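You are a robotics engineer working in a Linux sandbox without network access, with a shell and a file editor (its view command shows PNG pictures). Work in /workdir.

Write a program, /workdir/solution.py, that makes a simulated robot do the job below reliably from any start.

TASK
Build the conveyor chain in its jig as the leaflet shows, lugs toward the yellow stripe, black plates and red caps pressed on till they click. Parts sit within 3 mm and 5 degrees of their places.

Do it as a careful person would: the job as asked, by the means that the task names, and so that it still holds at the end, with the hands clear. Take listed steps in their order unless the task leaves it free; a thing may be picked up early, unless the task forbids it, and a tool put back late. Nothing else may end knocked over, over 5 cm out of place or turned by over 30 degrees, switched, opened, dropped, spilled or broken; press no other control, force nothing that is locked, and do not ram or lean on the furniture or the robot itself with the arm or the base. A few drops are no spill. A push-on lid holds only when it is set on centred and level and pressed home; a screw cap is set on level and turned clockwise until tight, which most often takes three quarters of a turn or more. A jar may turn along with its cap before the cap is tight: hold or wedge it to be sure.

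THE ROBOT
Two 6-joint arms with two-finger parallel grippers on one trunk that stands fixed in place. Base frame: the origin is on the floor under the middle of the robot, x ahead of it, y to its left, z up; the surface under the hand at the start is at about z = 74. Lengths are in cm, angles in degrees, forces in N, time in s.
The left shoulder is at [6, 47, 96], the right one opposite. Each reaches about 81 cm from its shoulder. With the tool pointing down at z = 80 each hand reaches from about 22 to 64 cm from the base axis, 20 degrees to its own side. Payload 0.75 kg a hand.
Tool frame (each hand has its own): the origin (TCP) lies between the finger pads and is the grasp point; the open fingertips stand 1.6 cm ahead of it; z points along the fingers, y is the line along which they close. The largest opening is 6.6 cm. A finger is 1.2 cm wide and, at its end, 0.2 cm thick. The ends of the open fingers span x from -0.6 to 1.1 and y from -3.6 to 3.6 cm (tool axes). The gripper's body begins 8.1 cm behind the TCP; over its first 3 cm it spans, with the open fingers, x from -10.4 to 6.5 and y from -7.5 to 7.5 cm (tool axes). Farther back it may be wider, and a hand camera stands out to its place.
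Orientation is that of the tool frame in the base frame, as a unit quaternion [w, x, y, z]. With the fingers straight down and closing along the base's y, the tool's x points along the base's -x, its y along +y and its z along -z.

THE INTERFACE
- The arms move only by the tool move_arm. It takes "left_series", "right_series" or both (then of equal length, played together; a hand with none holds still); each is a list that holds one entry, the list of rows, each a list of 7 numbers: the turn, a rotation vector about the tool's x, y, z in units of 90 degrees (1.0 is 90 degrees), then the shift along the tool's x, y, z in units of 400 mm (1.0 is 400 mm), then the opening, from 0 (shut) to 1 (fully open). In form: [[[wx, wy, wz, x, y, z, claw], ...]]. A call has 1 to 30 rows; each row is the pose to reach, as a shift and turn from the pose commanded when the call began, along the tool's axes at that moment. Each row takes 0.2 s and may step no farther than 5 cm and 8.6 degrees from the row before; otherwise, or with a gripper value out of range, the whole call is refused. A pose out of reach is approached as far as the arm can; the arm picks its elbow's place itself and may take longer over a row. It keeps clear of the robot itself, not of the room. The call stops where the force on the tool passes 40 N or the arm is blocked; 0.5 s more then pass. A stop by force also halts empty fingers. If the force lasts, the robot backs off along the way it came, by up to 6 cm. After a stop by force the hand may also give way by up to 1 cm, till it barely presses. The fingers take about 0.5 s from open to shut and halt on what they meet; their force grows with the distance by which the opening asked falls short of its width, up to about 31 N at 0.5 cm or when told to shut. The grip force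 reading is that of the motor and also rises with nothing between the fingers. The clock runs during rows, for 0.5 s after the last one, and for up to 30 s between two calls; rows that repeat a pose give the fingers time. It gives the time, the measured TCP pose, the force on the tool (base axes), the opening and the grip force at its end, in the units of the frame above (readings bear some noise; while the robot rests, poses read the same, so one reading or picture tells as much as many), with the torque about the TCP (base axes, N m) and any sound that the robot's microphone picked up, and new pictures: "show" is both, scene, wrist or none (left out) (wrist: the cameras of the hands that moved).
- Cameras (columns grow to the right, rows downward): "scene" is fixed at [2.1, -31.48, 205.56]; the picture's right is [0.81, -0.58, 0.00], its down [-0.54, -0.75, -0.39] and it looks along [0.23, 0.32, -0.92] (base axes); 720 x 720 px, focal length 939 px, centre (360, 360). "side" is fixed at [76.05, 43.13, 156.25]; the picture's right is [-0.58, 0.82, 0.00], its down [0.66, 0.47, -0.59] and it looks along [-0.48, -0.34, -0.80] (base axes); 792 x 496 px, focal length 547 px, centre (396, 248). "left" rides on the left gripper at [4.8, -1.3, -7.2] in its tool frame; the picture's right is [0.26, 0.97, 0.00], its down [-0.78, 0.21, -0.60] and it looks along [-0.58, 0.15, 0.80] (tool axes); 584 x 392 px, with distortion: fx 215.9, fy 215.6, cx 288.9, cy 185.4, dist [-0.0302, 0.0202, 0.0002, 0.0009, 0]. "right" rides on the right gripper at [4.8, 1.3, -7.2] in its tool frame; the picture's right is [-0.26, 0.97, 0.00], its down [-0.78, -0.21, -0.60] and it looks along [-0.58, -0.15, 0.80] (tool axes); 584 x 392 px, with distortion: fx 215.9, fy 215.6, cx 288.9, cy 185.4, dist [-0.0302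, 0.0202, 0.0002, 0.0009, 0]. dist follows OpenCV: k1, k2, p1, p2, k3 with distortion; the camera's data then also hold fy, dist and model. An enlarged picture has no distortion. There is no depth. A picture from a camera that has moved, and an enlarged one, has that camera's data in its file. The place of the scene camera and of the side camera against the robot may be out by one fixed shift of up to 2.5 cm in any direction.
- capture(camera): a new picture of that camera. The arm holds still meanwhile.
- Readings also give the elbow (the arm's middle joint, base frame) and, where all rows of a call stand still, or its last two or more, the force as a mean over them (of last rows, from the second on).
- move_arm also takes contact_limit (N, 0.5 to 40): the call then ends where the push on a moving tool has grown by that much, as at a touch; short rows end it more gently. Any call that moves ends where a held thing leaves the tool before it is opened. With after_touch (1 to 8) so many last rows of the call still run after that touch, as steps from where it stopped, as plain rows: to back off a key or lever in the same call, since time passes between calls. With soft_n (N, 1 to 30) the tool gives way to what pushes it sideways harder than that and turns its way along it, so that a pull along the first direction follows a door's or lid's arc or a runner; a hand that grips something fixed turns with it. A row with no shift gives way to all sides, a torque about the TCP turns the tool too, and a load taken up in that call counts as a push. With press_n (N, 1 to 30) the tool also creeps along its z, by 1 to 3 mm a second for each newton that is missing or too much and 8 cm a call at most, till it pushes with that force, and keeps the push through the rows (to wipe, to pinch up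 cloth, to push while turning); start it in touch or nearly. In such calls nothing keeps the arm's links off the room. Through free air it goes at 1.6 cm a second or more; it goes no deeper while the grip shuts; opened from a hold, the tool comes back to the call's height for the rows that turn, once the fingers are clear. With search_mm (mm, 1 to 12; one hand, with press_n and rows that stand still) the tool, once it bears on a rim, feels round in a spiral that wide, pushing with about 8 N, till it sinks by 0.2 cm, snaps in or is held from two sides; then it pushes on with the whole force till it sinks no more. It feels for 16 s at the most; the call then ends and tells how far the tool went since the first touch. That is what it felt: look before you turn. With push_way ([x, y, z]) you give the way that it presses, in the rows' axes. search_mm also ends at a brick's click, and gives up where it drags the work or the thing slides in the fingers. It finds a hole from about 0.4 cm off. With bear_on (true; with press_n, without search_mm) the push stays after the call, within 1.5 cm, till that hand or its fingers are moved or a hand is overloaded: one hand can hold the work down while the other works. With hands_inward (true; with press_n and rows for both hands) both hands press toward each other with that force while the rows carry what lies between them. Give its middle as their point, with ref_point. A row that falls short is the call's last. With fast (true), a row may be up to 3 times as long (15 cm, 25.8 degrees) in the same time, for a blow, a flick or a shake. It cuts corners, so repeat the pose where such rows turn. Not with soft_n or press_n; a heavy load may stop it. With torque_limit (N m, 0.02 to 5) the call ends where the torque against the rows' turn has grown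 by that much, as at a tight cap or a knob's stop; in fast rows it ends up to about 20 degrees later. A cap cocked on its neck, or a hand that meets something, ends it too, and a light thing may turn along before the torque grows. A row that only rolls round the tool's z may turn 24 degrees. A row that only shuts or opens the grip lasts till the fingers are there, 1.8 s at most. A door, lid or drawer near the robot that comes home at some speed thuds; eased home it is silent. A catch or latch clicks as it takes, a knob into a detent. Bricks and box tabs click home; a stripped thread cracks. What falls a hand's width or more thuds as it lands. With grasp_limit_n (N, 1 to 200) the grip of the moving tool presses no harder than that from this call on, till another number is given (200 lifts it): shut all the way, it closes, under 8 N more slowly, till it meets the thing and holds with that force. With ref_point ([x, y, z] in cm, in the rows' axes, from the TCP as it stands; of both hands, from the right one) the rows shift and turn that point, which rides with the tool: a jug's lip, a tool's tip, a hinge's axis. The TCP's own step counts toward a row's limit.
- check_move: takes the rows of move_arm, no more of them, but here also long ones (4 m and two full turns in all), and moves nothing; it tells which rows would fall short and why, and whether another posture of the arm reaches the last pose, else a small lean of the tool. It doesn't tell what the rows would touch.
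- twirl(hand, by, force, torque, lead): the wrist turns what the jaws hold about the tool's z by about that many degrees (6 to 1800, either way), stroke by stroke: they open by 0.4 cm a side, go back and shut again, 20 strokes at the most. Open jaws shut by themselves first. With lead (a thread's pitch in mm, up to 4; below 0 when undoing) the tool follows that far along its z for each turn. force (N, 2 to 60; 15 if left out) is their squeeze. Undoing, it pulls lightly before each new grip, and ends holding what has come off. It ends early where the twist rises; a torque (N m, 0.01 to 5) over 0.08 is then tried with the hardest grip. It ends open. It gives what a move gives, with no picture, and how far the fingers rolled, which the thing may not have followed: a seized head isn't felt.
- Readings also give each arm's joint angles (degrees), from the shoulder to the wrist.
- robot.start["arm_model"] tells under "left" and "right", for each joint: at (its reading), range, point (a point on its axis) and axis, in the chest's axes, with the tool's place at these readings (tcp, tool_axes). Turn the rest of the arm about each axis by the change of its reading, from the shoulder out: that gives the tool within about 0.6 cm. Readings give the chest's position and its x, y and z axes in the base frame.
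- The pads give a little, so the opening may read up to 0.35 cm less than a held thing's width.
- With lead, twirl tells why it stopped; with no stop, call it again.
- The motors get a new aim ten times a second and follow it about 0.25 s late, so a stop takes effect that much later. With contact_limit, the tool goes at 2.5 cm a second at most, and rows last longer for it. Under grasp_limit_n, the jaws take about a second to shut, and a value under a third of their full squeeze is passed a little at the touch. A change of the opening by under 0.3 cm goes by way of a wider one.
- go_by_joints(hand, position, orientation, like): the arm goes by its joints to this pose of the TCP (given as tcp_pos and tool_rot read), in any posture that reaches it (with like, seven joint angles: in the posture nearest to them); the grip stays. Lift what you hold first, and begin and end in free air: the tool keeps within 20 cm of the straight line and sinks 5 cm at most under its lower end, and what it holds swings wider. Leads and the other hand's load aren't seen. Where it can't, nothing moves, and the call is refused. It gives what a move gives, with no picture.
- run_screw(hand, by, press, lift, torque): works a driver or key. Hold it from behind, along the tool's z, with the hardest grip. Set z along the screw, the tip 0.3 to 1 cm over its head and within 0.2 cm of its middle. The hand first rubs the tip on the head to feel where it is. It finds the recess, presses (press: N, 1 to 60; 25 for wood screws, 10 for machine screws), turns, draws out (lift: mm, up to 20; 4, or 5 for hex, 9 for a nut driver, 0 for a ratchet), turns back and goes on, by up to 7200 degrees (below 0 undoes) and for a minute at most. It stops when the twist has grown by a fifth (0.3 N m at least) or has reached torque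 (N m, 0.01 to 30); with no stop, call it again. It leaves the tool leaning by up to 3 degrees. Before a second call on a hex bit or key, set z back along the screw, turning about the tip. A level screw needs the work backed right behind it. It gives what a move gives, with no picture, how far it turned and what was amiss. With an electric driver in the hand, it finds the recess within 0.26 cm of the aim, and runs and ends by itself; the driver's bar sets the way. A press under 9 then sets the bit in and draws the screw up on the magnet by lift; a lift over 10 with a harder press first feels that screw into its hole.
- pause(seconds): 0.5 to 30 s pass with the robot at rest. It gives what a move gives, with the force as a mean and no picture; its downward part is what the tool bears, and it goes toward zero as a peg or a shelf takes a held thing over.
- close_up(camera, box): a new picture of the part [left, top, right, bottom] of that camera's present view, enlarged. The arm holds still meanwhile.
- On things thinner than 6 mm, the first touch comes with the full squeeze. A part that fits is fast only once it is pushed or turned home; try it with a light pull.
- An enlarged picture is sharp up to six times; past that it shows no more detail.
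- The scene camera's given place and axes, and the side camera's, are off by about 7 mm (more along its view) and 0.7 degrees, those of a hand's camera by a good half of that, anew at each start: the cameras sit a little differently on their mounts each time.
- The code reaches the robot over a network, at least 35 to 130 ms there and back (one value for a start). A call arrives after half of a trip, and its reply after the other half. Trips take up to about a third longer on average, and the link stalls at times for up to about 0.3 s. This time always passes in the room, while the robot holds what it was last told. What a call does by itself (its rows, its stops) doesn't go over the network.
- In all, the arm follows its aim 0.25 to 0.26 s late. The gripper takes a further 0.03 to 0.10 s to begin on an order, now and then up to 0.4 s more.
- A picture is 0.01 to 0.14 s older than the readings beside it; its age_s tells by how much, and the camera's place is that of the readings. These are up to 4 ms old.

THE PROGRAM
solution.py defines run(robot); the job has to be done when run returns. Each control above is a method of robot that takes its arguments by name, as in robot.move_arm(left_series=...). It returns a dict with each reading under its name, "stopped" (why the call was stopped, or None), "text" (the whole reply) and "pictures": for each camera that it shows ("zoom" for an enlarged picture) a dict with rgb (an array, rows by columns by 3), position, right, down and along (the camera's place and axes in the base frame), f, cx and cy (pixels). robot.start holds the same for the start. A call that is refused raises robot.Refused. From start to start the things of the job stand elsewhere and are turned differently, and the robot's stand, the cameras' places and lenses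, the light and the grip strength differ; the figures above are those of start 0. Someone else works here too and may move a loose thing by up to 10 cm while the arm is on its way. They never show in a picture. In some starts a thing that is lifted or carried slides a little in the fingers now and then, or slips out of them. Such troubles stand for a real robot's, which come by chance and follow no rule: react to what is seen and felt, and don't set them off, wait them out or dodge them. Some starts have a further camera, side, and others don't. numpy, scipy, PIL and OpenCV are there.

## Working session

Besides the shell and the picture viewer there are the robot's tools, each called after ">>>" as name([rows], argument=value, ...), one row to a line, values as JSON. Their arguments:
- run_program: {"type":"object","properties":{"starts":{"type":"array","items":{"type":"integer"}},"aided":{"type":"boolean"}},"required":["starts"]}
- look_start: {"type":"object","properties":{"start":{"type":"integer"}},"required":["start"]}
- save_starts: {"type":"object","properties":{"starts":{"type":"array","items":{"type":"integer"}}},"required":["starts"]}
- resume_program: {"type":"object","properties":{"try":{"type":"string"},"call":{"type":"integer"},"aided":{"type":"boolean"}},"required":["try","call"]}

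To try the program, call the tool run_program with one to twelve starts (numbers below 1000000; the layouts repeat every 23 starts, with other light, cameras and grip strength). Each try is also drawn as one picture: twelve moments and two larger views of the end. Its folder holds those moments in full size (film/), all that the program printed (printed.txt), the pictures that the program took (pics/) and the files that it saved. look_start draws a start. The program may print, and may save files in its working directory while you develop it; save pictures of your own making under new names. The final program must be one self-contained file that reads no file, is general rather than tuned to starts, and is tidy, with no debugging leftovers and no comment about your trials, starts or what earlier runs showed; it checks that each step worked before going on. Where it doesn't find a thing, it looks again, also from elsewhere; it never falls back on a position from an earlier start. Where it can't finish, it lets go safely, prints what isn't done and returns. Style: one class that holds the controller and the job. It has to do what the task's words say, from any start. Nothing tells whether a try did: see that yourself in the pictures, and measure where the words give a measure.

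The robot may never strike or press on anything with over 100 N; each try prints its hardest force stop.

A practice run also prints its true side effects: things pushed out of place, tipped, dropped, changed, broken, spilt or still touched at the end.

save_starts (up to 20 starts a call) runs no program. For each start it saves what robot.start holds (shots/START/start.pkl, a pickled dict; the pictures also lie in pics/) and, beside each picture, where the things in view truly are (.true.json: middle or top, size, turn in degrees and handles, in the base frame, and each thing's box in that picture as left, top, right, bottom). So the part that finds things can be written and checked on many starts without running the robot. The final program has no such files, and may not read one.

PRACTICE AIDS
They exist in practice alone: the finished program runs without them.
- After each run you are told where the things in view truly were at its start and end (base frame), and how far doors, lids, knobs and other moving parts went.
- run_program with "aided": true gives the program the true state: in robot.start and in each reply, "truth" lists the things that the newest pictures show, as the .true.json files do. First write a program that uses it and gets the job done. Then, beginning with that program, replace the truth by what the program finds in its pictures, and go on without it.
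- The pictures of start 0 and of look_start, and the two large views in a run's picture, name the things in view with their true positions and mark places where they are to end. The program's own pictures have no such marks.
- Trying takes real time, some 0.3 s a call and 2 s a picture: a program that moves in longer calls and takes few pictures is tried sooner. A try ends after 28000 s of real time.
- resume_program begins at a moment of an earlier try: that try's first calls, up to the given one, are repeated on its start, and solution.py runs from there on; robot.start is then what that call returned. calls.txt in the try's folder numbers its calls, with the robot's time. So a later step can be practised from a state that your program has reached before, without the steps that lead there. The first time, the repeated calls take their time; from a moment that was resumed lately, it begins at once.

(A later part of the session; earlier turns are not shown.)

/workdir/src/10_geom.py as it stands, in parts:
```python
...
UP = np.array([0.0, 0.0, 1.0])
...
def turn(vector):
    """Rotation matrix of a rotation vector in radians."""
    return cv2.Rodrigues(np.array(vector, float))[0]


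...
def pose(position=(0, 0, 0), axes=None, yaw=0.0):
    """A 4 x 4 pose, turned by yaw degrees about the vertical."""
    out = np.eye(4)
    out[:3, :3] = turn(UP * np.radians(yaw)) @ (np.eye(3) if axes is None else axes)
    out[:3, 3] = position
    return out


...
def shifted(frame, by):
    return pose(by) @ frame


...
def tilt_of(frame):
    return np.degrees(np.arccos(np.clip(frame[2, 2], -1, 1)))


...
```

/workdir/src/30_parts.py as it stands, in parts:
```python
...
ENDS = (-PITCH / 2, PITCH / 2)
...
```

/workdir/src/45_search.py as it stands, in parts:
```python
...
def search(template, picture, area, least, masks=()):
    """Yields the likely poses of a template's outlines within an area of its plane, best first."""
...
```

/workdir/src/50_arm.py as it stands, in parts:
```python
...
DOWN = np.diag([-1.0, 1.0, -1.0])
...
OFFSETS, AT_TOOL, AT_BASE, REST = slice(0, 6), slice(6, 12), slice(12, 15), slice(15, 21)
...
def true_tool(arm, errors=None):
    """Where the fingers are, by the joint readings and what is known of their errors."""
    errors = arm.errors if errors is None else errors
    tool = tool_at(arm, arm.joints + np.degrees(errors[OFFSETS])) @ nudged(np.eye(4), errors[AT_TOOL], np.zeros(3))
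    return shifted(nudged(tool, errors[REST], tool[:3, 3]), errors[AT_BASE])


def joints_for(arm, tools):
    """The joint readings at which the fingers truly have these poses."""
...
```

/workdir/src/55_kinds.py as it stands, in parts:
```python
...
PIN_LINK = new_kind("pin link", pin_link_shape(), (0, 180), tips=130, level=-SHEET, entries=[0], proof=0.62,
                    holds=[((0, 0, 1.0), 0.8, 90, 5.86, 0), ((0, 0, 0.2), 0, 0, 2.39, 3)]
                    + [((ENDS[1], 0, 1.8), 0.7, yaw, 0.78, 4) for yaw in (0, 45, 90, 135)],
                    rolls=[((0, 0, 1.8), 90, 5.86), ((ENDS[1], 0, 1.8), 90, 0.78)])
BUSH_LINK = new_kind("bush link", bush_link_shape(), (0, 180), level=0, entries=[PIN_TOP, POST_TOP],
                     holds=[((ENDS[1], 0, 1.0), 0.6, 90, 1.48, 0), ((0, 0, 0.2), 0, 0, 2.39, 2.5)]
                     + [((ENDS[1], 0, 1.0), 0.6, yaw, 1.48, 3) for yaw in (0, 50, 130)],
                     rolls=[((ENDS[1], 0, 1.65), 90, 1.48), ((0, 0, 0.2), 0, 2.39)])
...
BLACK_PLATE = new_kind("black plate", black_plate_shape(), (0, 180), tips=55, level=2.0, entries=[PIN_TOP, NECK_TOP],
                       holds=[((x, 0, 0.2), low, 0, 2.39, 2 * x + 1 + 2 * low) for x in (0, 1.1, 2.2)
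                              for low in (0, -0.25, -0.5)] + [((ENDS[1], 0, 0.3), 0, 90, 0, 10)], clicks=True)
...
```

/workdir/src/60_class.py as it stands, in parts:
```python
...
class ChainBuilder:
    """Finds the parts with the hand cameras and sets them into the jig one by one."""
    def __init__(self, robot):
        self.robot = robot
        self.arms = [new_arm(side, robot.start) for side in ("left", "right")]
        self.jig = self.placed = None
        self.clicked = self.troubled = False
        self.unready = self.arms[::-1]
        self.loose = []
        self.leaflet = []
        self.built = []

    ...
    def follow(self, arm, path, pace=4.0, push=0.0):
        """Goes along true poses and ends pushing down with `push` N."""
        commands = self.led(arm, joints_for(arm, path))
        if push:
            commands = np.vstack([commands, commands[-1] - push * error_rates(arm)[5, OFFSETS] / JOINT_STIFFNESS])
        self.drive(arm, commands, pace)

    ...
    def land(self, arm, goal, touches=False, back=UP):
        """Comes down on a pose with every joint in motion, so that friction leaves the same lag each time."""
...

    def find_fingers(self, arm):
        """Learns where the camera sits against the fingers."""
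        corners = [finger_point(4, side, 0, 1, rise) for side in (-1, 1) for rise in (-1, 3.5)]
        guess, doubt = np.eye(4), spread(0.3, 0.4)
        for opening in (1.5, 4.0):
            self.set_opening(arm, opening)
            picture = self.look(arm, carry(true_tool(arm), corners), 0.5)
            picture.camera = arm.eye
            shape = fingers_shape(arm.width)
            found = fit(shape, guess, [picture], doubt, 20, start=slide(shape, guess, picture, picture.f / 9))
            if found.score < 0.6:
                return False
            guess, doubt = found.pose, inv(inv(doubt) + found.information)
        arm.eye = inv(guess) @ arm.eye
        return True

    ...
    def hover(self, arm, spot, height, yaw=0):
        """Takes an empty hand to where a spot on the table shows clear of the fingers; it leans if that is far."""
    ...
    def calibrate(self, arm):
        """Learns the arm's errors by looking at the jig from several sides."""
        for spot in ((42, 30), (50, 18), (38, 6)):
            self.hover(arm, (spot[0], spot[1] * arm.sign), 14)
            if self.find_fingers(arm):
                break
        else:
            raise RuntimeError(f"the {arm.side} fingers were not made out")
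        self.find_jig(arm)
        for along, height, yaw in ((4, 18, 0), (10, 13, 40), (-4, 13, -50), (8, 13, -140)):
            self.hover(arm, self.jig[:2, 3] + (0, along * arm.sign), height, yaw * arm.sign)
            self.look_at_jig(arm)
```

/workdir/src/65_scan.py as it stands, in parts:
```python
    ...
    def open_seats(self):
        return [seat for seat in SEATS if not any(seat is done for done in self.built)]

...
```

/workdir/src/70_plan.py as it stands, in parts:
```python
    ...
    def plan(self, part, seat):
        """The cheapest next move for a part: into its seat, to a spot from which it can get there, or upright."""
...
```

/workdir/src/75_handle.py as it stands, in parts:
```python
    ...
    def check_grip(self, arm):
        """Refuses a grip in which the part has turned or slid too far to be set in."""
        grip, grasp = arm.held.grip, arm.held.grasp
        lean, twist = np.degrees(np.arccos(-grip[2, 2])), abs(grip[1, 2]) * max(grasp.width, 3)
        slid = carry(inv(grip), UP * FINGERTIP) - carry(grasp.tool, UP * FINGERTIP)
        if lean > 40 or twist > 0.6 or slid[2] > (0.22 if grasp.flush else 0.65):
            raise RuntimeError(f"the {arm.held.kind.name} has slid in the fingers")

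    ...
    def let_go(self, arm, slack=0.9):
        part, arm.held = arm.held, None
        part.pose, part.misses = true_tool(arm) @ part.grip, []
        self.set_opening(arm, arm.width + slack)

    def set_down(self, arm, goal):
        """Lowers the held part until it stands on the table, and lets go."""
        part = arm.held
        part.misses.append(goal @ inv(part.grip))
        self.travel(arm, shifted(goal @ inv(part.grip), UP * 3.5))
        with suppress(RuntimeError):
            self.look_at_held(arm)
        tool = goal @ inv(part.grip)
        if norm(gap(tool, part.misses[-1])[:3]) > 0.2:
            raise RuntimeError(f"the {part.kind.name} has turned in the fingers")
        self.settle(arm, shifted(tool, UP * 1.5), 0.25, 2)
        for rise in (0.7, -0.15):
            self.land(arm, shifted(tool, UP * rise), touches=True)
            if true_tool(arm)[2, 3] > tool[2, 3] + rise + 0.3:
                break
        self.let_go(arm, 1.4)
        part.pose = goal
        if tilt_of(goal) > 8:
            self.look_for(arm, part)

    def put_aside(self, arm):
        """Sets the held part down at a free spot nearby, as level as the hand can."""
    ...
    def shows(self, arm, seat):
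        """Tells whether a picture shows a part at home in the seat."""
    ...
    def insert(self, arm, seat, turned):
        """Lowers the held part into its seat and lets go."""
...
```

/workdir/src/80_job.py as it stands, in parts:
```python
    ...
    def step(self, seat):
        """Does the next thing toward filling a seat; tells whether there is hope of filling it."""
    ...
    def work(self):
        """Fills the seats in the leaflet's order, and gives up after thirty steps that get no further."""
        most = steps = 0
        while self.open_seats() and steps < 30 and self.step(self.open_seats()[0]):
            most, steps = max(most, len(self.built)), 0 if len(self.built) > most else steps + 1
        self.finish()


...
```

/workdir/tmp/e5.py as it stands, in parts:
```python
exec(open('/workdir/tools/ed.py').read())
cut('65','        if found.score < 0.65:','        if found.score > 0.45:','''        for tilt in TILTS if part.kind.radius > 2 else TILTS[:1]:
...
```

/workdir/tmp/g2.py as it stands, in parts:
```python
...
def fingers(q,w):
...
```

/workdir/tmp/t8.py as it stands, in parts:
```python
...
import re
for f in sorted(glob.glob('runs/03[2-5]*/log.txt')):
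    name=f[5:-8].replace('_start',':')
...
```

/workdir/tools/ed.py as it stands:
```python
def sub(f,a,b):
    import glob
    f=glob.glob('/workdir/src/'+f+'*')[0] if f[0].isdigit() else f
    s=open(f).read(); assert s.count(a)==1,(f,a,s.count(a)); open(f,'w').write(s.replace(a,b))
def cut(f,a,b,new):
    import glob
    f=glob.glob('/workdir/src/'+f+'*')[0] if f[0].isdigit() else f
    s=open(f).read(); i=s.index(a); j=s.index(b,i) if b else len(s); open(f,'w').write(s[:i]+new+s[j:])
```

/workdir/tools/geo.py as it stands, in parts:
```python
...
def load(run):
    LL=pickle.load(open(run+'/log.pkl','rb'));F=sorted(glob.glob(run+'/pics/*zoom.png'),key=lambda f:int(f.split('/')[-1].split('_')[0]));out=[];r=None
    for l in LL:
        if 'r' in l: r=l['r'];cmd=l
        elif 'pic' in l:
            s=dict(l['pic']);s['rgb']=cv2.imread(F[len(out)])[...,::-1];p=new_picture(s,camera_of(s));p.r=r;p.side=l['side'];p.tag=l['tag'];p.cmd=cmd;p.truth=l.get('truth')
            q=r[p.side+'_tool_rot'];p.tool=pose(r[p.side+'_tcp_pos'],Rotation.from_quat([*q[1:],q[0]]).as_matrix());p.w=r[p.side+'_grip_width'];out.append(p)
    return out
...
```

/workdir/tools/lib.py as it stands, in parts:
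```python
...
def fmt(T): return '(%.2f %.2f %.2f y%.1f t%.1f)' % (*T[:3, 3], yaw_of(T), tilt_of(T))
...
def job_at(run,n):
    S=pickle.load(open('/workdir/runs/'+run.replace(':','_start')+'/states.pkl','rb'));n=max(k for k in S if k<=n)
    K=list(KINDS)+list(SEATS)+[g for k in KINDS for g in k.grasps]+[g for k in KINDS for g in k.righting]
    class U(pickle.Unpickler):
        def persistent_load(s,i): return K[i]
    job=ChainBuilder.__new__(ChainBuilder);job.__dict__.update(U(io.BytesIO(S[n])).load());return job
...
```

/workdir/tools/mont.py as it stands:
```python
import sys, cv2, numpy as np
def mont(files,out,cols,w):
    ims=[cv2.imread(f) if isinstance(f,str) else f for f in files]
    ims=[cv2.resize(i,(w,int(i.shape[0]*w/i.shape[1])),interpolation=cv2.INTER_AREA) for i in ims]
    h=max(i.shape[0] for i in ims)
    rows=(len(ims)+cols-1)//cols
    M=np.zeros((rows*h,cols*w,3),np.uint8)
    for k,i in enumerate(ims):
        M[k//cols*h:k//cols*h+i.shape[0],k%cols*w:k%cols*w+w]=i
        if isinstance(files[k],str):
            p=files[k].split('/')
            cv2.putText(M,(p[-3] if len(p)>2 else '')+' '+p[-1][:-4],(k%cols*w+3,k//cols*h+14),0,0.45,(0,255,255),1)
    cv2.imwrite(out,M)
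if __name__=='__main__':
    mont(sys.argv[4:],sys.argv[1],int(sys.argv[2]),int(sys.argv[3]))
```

View /workdir/tmp/a.jpg

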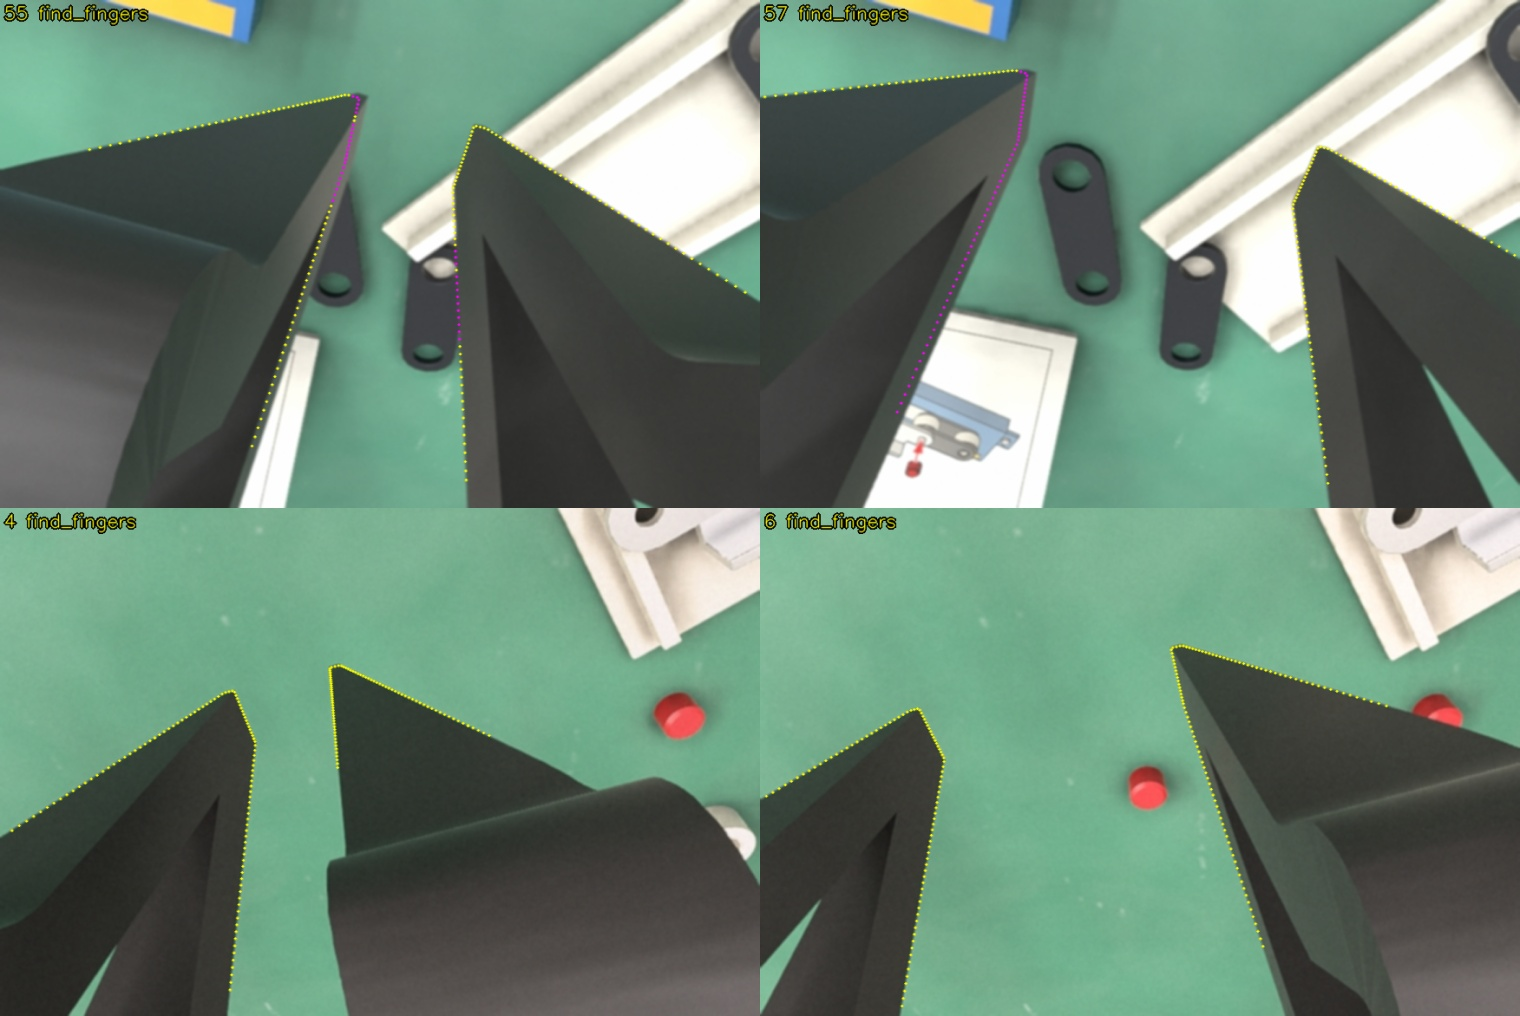

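```bash
cd /workdir; cat > tmp/f1.py <<'E'
import sys,re,glob; sys.path.insert(0,'tools')
from lib import *
rows=[];P=[]
for d in sorted(glob.glob('runs/03[0-47]_start*')):
    try: L=[l for l in open(d+'/log.txt') if 'fit other find_fingers' in l]
    except: continue
    if len(L)<4: continue
    s=[float(re.search(r's=([\d.]+)',l)[1]) for l in L]; dz=[float(l.split()[-1][:-1]) for l in L]
    rows.append((d[5:],s[0],s[1],dz[1],s[-2],s[-1],dz[-1],len(L)))
    try:
        n=int(re.search(r'\[(\d+)\] COUNTS',open(d+'/log.txt').read())[1])
        job=job_at(d[5:].replace('_start',':'),n+1)
        P+=[t.pose[:2,3]-job.arms[0].errors[AT_BASE][:2] for t in job.loose if t.kind in (BUSH_LINK,BLACK_PLATE)]
    except Exception as e: pass
A=np.array([r[1:] for r in rows]); print(len(A)); print(np.percentile(A,[0,5,25,50,75,95,100],axis=0).round(2))
print([r for r in rows if r[5]<0.8 or abs(r[6])>0.12])
P=np.array(P); H,_,_=np.histogram2d(P[:,0],P[:,1],[np.arange(20,70,4),np.arange(-12,60,4)])
print(np.arange(-12,56,4)); 
for x,h in zip(np.arange(20,70,4),H): print(x,' '.join('%3d'%v for v in h))
E
python3 tmp/f1.py
```

```text
63
[[ 0.94  0.94 -0.22  0.62  0.62 -0.18  4.  ]
 [ 0.95  0.95 -0.15  0.7   0.76 -0.17  4.  ]
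 [ 0.96  0.96 -0.1   0.78  0.82 -0.09  4.  ]
 [ 0.97  0.97 -0.06  0.85  0.88 -0.04  4.  ]
 [ 0.97  0.98 -0.02  0.9   0.93  0.05  4.  ]
 [ 0.98  0.98  0.05  0.96  0.96  0.2   4.  ]
 [ 0.98  0.98  0.09  0.96  0.97  0.29  4.  ]]
[('030_start57', 0.98, 0.97, -0.08, 0.78, 0.77, 0.08, 4), ('030_start59', 0.95, 0.95, -0.11, 0.94, 0.87, 0.13, 4), ('030_start63', 0.96, 0.98, -0.06, 0.81, 0.74, 0.01, 4), ('030_start64', 0.97, 0.96, -0.22, 0.94, 0.92, -0.18, 4), ('030_start76', 0.97, 0.97, -0.14, 0.94, 0.82, -0.14, 4), ('032_start115', 0.96, 0.97, -0.03, 0.7, 0.78, -0.03, 4), ('032_start120', 0.96, 0.97, -0.08, 0.72, 0.77, 0.28, 4), ('032_start121', 0.96, 0.95, -0.14, 0.71, 0.93, -0.17, 4), ('032_start123', 0.94, 0.96, 0.06, 0.73, 0.89, 0.18, 4), ('032_start131', 0.96, 0.98, 0.02, 0.74, 0.79, -0.16, 4), ('033_start142', 0.96, 0.97, 0.03, 0.83, 0.91, 0.18, 4), ('033_start143', 0.96, 0.96, -0.14, 0.75, 0.72, 0.29, 4), ('033_start144', 0.97, 0.97, -0.02, 0.69, 0.89, -0.18, 4), ('033_start155', 0.95, 0.98, -0.06, 0.67, 0.76, 0.2, 4), ('034_start164', 0.97, 0.98, -0.06, 0.79, 0.78, 0.05, 4), ('034_start172', 0.96, 0.95, -0.07, 0.74, 0.76, -0.0, 4), ('037_start207', 0.97, 0.98, -0.06, 0.72, 0.79, -0.07, 4), ('037_start215', 0.97, 0.96, -0.04, 0.71, 0.62, 0.26, 4), ('037_start220', 0.96, 0.97, -0.01, 0.82, 0.81, 0.14, 4), ('037_start223', 0.97, 0.96, 0.06, 0.79, 0.78, -0.18, 4)]
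[-12  -8  -4   0   4   8  12  16  20  24  28  32  36  40  44  48  52]
20   0   0   0   0   0   0   0   0   0   0   0   0   8   0   0   0   0
24   0   0   0   0   0   0   0   0   0  15   2   3   4   0   9   3   0
28   0   0   0   0   0   0   0   0   3   0  11   6  11   4   6   5   0
32   0   0   0   0   0   0   0   3   0   0   4   7  10   6   0   3   7
36   0   0   0   0   0   0   0   0   3   9   0   7   9   8   9   3   1
40   0   0   0   0   0   0   0   0   3   0   0   7  14   3   2   5   0
44   0   0   0   0   0   0   0   0   0   7   5   7   8   3   4   6   0
48   0   0   0   0   0   0   0   0   0   3   3  13   0   3   0   0   2
52   0   0   0   0   0   0   0   0   0   3   6   5  10   3   2   0   0
56   0   0   0   0   0   0   0   0   0   3   4   9   5   3   0   0   0
60   0   0   0   0   0   0   0   0   0   0   0   0   9   5   0   2   0
64   0   0   0   0   0   0   0   0   0   0   0   0   5   0   0   0   0
```

```bash
cd /workdir; cp -r src keep/src037; cat > tmp/e.py <<'E'
exec(open('/workdir/tools/ed.py').read())
sub('60','''    def find_fingers(self, arm):
        """Learns where the camera sits against the fingers."""''','''    def find_fingers(self, arm, least):
        """Learns where the camera sits against the fingers, if at least that share of their edges shows."""''')
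sub('60','''            if found.score < 0.6:
                return False
            guess, doubt''','''            if found.score < least:
                return False
            guess, doubt''')
sub('60','''        for spot in ((42, 30), (50, 18), (38, 6)):
            self.hover(arm, (spot[0], spot[1] * arm.sign), 14)
            if self.find_fingers(arm):''','''        for least, (x, y) in product((0.9, 0.75, 0.6), ((30, 8), (42, 4), (42, 30))):
            self.hover(arm, (x, y * arm.sign), 14)
            if self.find_fingers(arm, least):''')
sub('60','''        self.unready = self.arms[::-1]
''','''        self.stalls = 0
        self.unready = self.arms[::-1]
''')
sub('75','''        """Refuses a grip in which the part has turned or slid too far to be set in."""''','''        """Refuses a grip in which the part has turned or slid too far, less strictly as the work stalls."""''')
sub('75','''slid[2] > (0.22 if grasp.flush else 0.65):''','''slid[2] > (0.22 if grasp.flush else 0.65) + 0.015 * self.stalls:''')
sub('80','''        most = steps = 0
        while self.open_seats() and steps < 30 and self.step(self.open_seats()[0]):
            most, steps = max(most, len(self.built)), 0 if len(self.built) > most else steps + 1''','''        most = 0
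        while self.open_seats() and self.stalls < 30 and self.step(self.open_seats()[0]):
            most, self.stalls = max(most, len(self.built)), 0 if len(self.built) > most else self.stalls + 1''')
sub('75','''        """Lowers the held part until it stands on the table, and lets go."""
        part = arm.held
''','''        """Lowers the held part until it stands on the table and lets go; a plate that is on its edge is laid over."""
        part = arm.held
        on_edge = part.kind is BLACK_PLATE and arm.width < 1
''')
sub('75','''        for rise in (0.7, -0.15):
            self.land(arm, shifted(tool, UP * rise), touches=True)
            if true_tool(arm)[2, 3] > tool[2, 3] + rise + 0.3:
                break
        self.let_go(arm, 1.4)
        part.pose = goal
        if tilt_of(goal) > 8:
''','''        for rise in (0.7, -0.15):
            self.land(arm, shifted(tool, UP * rise), touches=True)
            if on_edge or true_tool(arm)[2, 3] > tool[2, 3] + rise + 0.3:
                break
        self.let_go(arm, 1.4)
        part.pose = goal
        if on_edge:
            self.follow(arm, [shifted(tool @ pose((0, aside, 0)), UP * 1.4) for aside in (0, 2.2)], 0.5)
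        if on_edge or tilt_of(goal) > 8:
''')
sub('55','''                    + [((ENDS[1], 0, 1.8), 0.7, yaw, 0.78, 4) for yaw in (0, 45, 90, 135)],''','''                    + [((ENDS[1], 0, 1.8), 0.7, yaw, 0.78, 4) for yaw in (0, 45, 90, 135)]
                    + [((ENDS[1], 0, 3.4), 2.6, yaw, 0.78, 8) for yaw in (15, 45, 75, 105, 135, 165)],''')
E
python3 tmp/e.py && ./mk && cat > tmp/r222.py <<'E'
import sys; sys.path.insert(0,'tools')
from lib import *
import time
job=job_at('037:222',123)
part=[t for t in job.loose if t.kind is PIN_LINK][0]
for dx in (0,0.7,1.4):
    part.pose=pose((66.82+dx,-0.1,74),yaw=-66.3); part.misses=[]
    t=time.time(); p=job.plan(part,job.open_seats()[0]); print(p.cost,p.arm.side,p.grasp.cost,fmt(part.pose@p.turn@p.grasp.tool@pose(axes=DOWN)),joints_for(p.arm,part.pose@p.turn@p.grasp.tool).round(0),time.time()-t)
E
python3 tmp/r222.py; python3 - <<'E'
import pickle
s=pickle.load(open('/workdir/shots/0/start.pkl','rb'))
print(s['arm_model']['left']['range'], s['arm_model']['left']['at'])
E
```

```text
20.915213193646007 right 12.21103121113146 (67.28 -2.87 78.04 y38.7 t48.0) [37. 77. 35. -8. 19.  1.] 7.888572692871094
26.650450041018384 right 12.21103121113146 (67.98 -2.87 78.04 y38.7 t48.0) [37. 79. 31. -6. 21. -0.] 7.5359046459198
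inf left 4.21103121113146 (66.96 -0.65 76.24 y23.7 t48.0) [-49.  95.  -0.  44.  71. -77.] 7.172428607940674
[[-175.0, 175.0], [-104.0, 70.0], [0.0, 0.0], [2.0, 178.0], [-175.0, 175.0], [-105.0, 126.0], [-175.0, 175.0]] [39.54, 2.95, 0.0, 88.15, 0.11, 89.84, 39.34]
```

```bash
cd /workdir; cat > tmp/e.py <<'E'
exec(open('/workdir/tools/ed.py').read())
sub('75','''        if lean > 40 or twist > 0.6 or slid[2] > (0.22 if grasp.flush else 0.65) + 0.015 * self.stalls:''','''        allowed = (0.22 if grasp.flush else 0.65) + 0.015 * self.stalls
        if lean > 40 or twist > 0.6 or slid[2] > allowed or arm.width < grasp.width - 1:''')
E
python3 tmp/e.py; cat mk; grep -n -i -B2 -A14 "resume" tools/dev.py | head -70; cat mkfinal; cat tmp/d6.py | head -30
```

```text
#!/bin/sh
cd /workdir; cat src/*.py tools/dev.py $1 > solution.py
56-import io
57-def _known(): return list(KINDS) + list(SEATS) + [g for k in KINDS for g in k.grasps]+[g for k in KINDS for g in k.righting]
58:SAVED = {}; RESUME = None
59-def _save(job):
60-    ids = {id(o): i for i, o in enumerate(_known())}
61-    class P(pickle.Pickler):
62-        def persistent_id(s, o): return ids.get(id(o))
63-    for a in job.arms: a.view.rgb = None
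64-    b = io.BytesIO(); P(b).dump({k: v for k, v in job.__dict__.items() if k != 'robot'}); SAVED[STATE['n']] = b.getvalue()
65-def _load(job, data):
66-    K = _known()
67-    class U(pickle.Unpickler):
68-        def persistent_load(s, i): return K[i]
69-    job.__dict__.update(U(io.BytesIO(data)).load())
70-def _hook(name):
71-    f = getattr(ChainBuilder, name)
72-    def call(self, *a, **k):
--
75-_hook('advance'); _hook('recover')
76-def run(robot):
77:    if RESUME:
78:        job = ChainBuilder.__new__(ChainBuilder); job.robot = Spy(robot); STATE['n'] = RESUME[1]
79:        _load(job, RESUME[0])
80-    else: job = ChainBuilder(Spy(robot))
81-    try: job.work()
82-    except KeyboardInterrupt: print('DEV LIMIT')
83-    except Exception: print(traceback.format_exc()[-900:])
84-    finally:
85-        pickle.dump(LOG, open('log.pkl', 'wb')); pickle.dump(SAVED, open('states.pkl', 'wb'))
86-        print('built', len(job.built), 'calls', STATE['n'], 'sim %.0f real %.0f cpu %.0f' % (STATE['t'], time.time() - STATE['t0'], time.process_time()))
#!/bin/sh
cd /workdir; cat src/*.py | grep -v -E '^\s*dbg\(' > solution.py
python3 - <<'P'
import ast,re,builtins
s=open('/workdir/solution.py').read(); t=ast.parse(s)
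print('lines',s.count('\n'),'long',[i+1 for i,l in enumerate(s.split('\n')) if len(l)>120],'dbg',len(re.findall(r'\b(dbg|fmt|fg|STATE)\b',s)))
names=set(re.findall(r'[A-Za-z_]\w*',s))
defs=[n.name for n in ast.walk(t) if isinstance(n,(ast.FunctionDef,ast.ClassDef))]+[x.id for n in t.body if isinstance(n,ast.Assign) for x in ast.walk(n.targets[0]) if isinstance(x,ast.Name)]+[a.asname or a.name for n in t.body if isinstance(n,(ast.Import,ast.ImportFrom)) for a in n.names]
print('unused',[d for d in defs if len(re.findall(r'\b'+d+r'\b',s))<2])
stored={n.id for n in ast.walk(t) if isinstance(n,ast.Name) and isinstance(n.ctx,ast.Store)}|{n.arg for n in ast.walk(t) if isinstance(n,ast.arg)}|set(defs)|set(dir(builtins))
print('undefined',{n.id for n in ast.walk(t) if isinstance(n,ast.Name)}-stored)
for f in ast.walk(t):
    if isinstance(f,ast.FunctionDef):
        st={n.id for n in ast.walk(f) if isinstance(n,ast.Name) and isinstance(n.ctx,ast.Store)}|{a.arg for a in f.args.args}
        ld={n.id for n in ast.walk(f) if isinstance(n,ast.Name) and isinstance(n.ctx,ast.Load)}
        if st-ld-{'_'}: print('unused local',f.name,st-ld-{'_'})
P
DROPS=(1,3,7,12,14,17)
# practice: let parts fall on purpose, to exercise the recovery
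_insert = ChainBuilder.insert
def insert(self, arm, seat, turned):
    rng = STATE.setdefault('rng', np.random.default_rng(int(abs(self.robot.start['left_tcp_pos'][0] * 1000 + self.jig[0, 1] * 1e6))))
    done = STATE.setdefault('dropped', [])
    k = [s is seat for s in SEATS].index(True)
    if k in DROPS and k not in done:
        done.append(k)
        T = self.over_seat(arm, seat, turned, 8)
        T = shifted(T, np.r_[rng.uniform(-4.5, 4.5), rng.uniform(0, 5) * arm.sign, 0])
        if rng.random() < .4: T = nudged(T, np.r_[self.jig[:3, 0] * rng.uniform(.3, .6), 0, 0, 0], T[:3, 3])
        self.travel(arm, T)
        dbg('NOTE drop')
        arm.opening = FULL_OPENING; self.send(arm, [arm.aim]); self.set_opening(arm, 0)
    return _insert(self, arm, seat, turned)
ChainBuilder.insert = insert
```

```bash
cd /workdir; python3 - <<'E'
import pickle
S=pickle.load(open('runs/037_start225/states.pkl','rb')); print([k for k in S if k>500])
open('tmp/res.py','w').write('RESUME=(%r,568)\nChainBuilder.stalls=0\n_os=ChainBuilder.open_seats\nChainBuilder.open_seats=lambda s:_os(s) if len(s.built)<14 else []\n'%S[568])
E
./mk tmp/res.py; sed -n '566,570p' runs/037_start225/calls.txt | cut -c1-150
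```

```text
[525, 556, 568, 581]
566 752.3 s move_arm
567 753.5 s move_arm
568 753.6 s close_up
569 755.1 s move_arm
570 756.3 s move_arm
```

>>> resume_program(try="037_start225", call=568, aided=true)

```text
start 225: the program ran to its end; ended at 842 s after 60 calls; force stops 0; side effects: none; picture: runs/038_start225/film.png
truly, at the start (base frame, cm): pin link middle [53.7, 16.8, 76.1], turned -67.0 degrees; lug plate middle [59.7, -21.2, 75.0], turned 82.0 degrees; pin link middle [54.5, 7.0, 76.1], turned 107.0 degrees; lug plate middle [36.3, -16.0, 75.2], turned -94.0 degrees; bush link middle [27.5, 50.1, 75.2], turned -115.0 degrees; bush link middle [25.7, 28.7, 75.2], turned -106.0 degrees; bush link middle [24.8, 39.9, 75.2], turned -59.0 degrees; white chain roller middle [28.5, 17.2, 74.8], turned 37.0 degrees; white chain roller middle [38.1, -29.1, 74.8], turned 134.0 degrees; white chain roller middle [28.0, -15.8, 74.8], turned 5.0 degrees; white chain roller middle [52.7, 26.3, 74.8], turned 92.0 degrees; white chain roller middle [35.1, 22.0, 74.8], turned -13.0 degrees; white chain roller middle [34.6, 11.8, 74.8], turned -83.0 degrees; red pin cap middle [24.4, 6.3, 74.6], turned 83.0 degrees; red pin cap middle [52.8, -8.9, 74.6], turned -63.0 degrees; red pin cap middle [48.4, -8.1, 74.6], turned -48.0 degrees
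truly, at the end (base frame, cm): pin link middle [42.2, 14.7, 77.7], turned -90.0 degrees; lug plate middle [59.7, -21.2, 75.0], turned 82.0 degrees; pin link middle [42.2, 4.6, 77.7], turned 90.0 degrees; lug plate middle [36.3, -16.0, 75.2], turned -94.0 degrees; bush link middle [42.2, 19.8, 77.2], turned -90.0 degrees; bush link middle [42.2, -0.5, 77.2], turned 90.0 degrees; bush link middle [42.2, 9.7, 77.2], turned 90.0 degrees; white chain roller middle [42.2, 12.2, 77.2], turned -91.0 degrees; white chain roller middle [42.2, -3.0, 77.2], turned 22.0 degrees; white chain roller middle [42.2, 2.0, 77.2], turned -113.0 degrees; white chain roller middle [42.2, 22.4, 77.2], turned -138.0 degrees; white chain roller middle [42.2, 17.3, 77.2], turned -145.0 degrees; white chain roller middle [42.3, 7.2, 77.2], turned -94.0 degrees; red pin cap middle [24.4, 6.3, 74.6], turned 83.0 degrees; red pin cap middle [52.8, -8.9, 74.6], turned -63.0 degrees; red pin cap middle [48.4, -8.1, 74.6], turned -48.0 degrees
built 14 calls 628 sim 842 real 899 cpu 12
```

```bash
cd /workdir; W=400 ./sq 038; ./mk
```

```text
start225: {583 found (33.32 39.60 74.09 y-59.7 t2.2)} 
```

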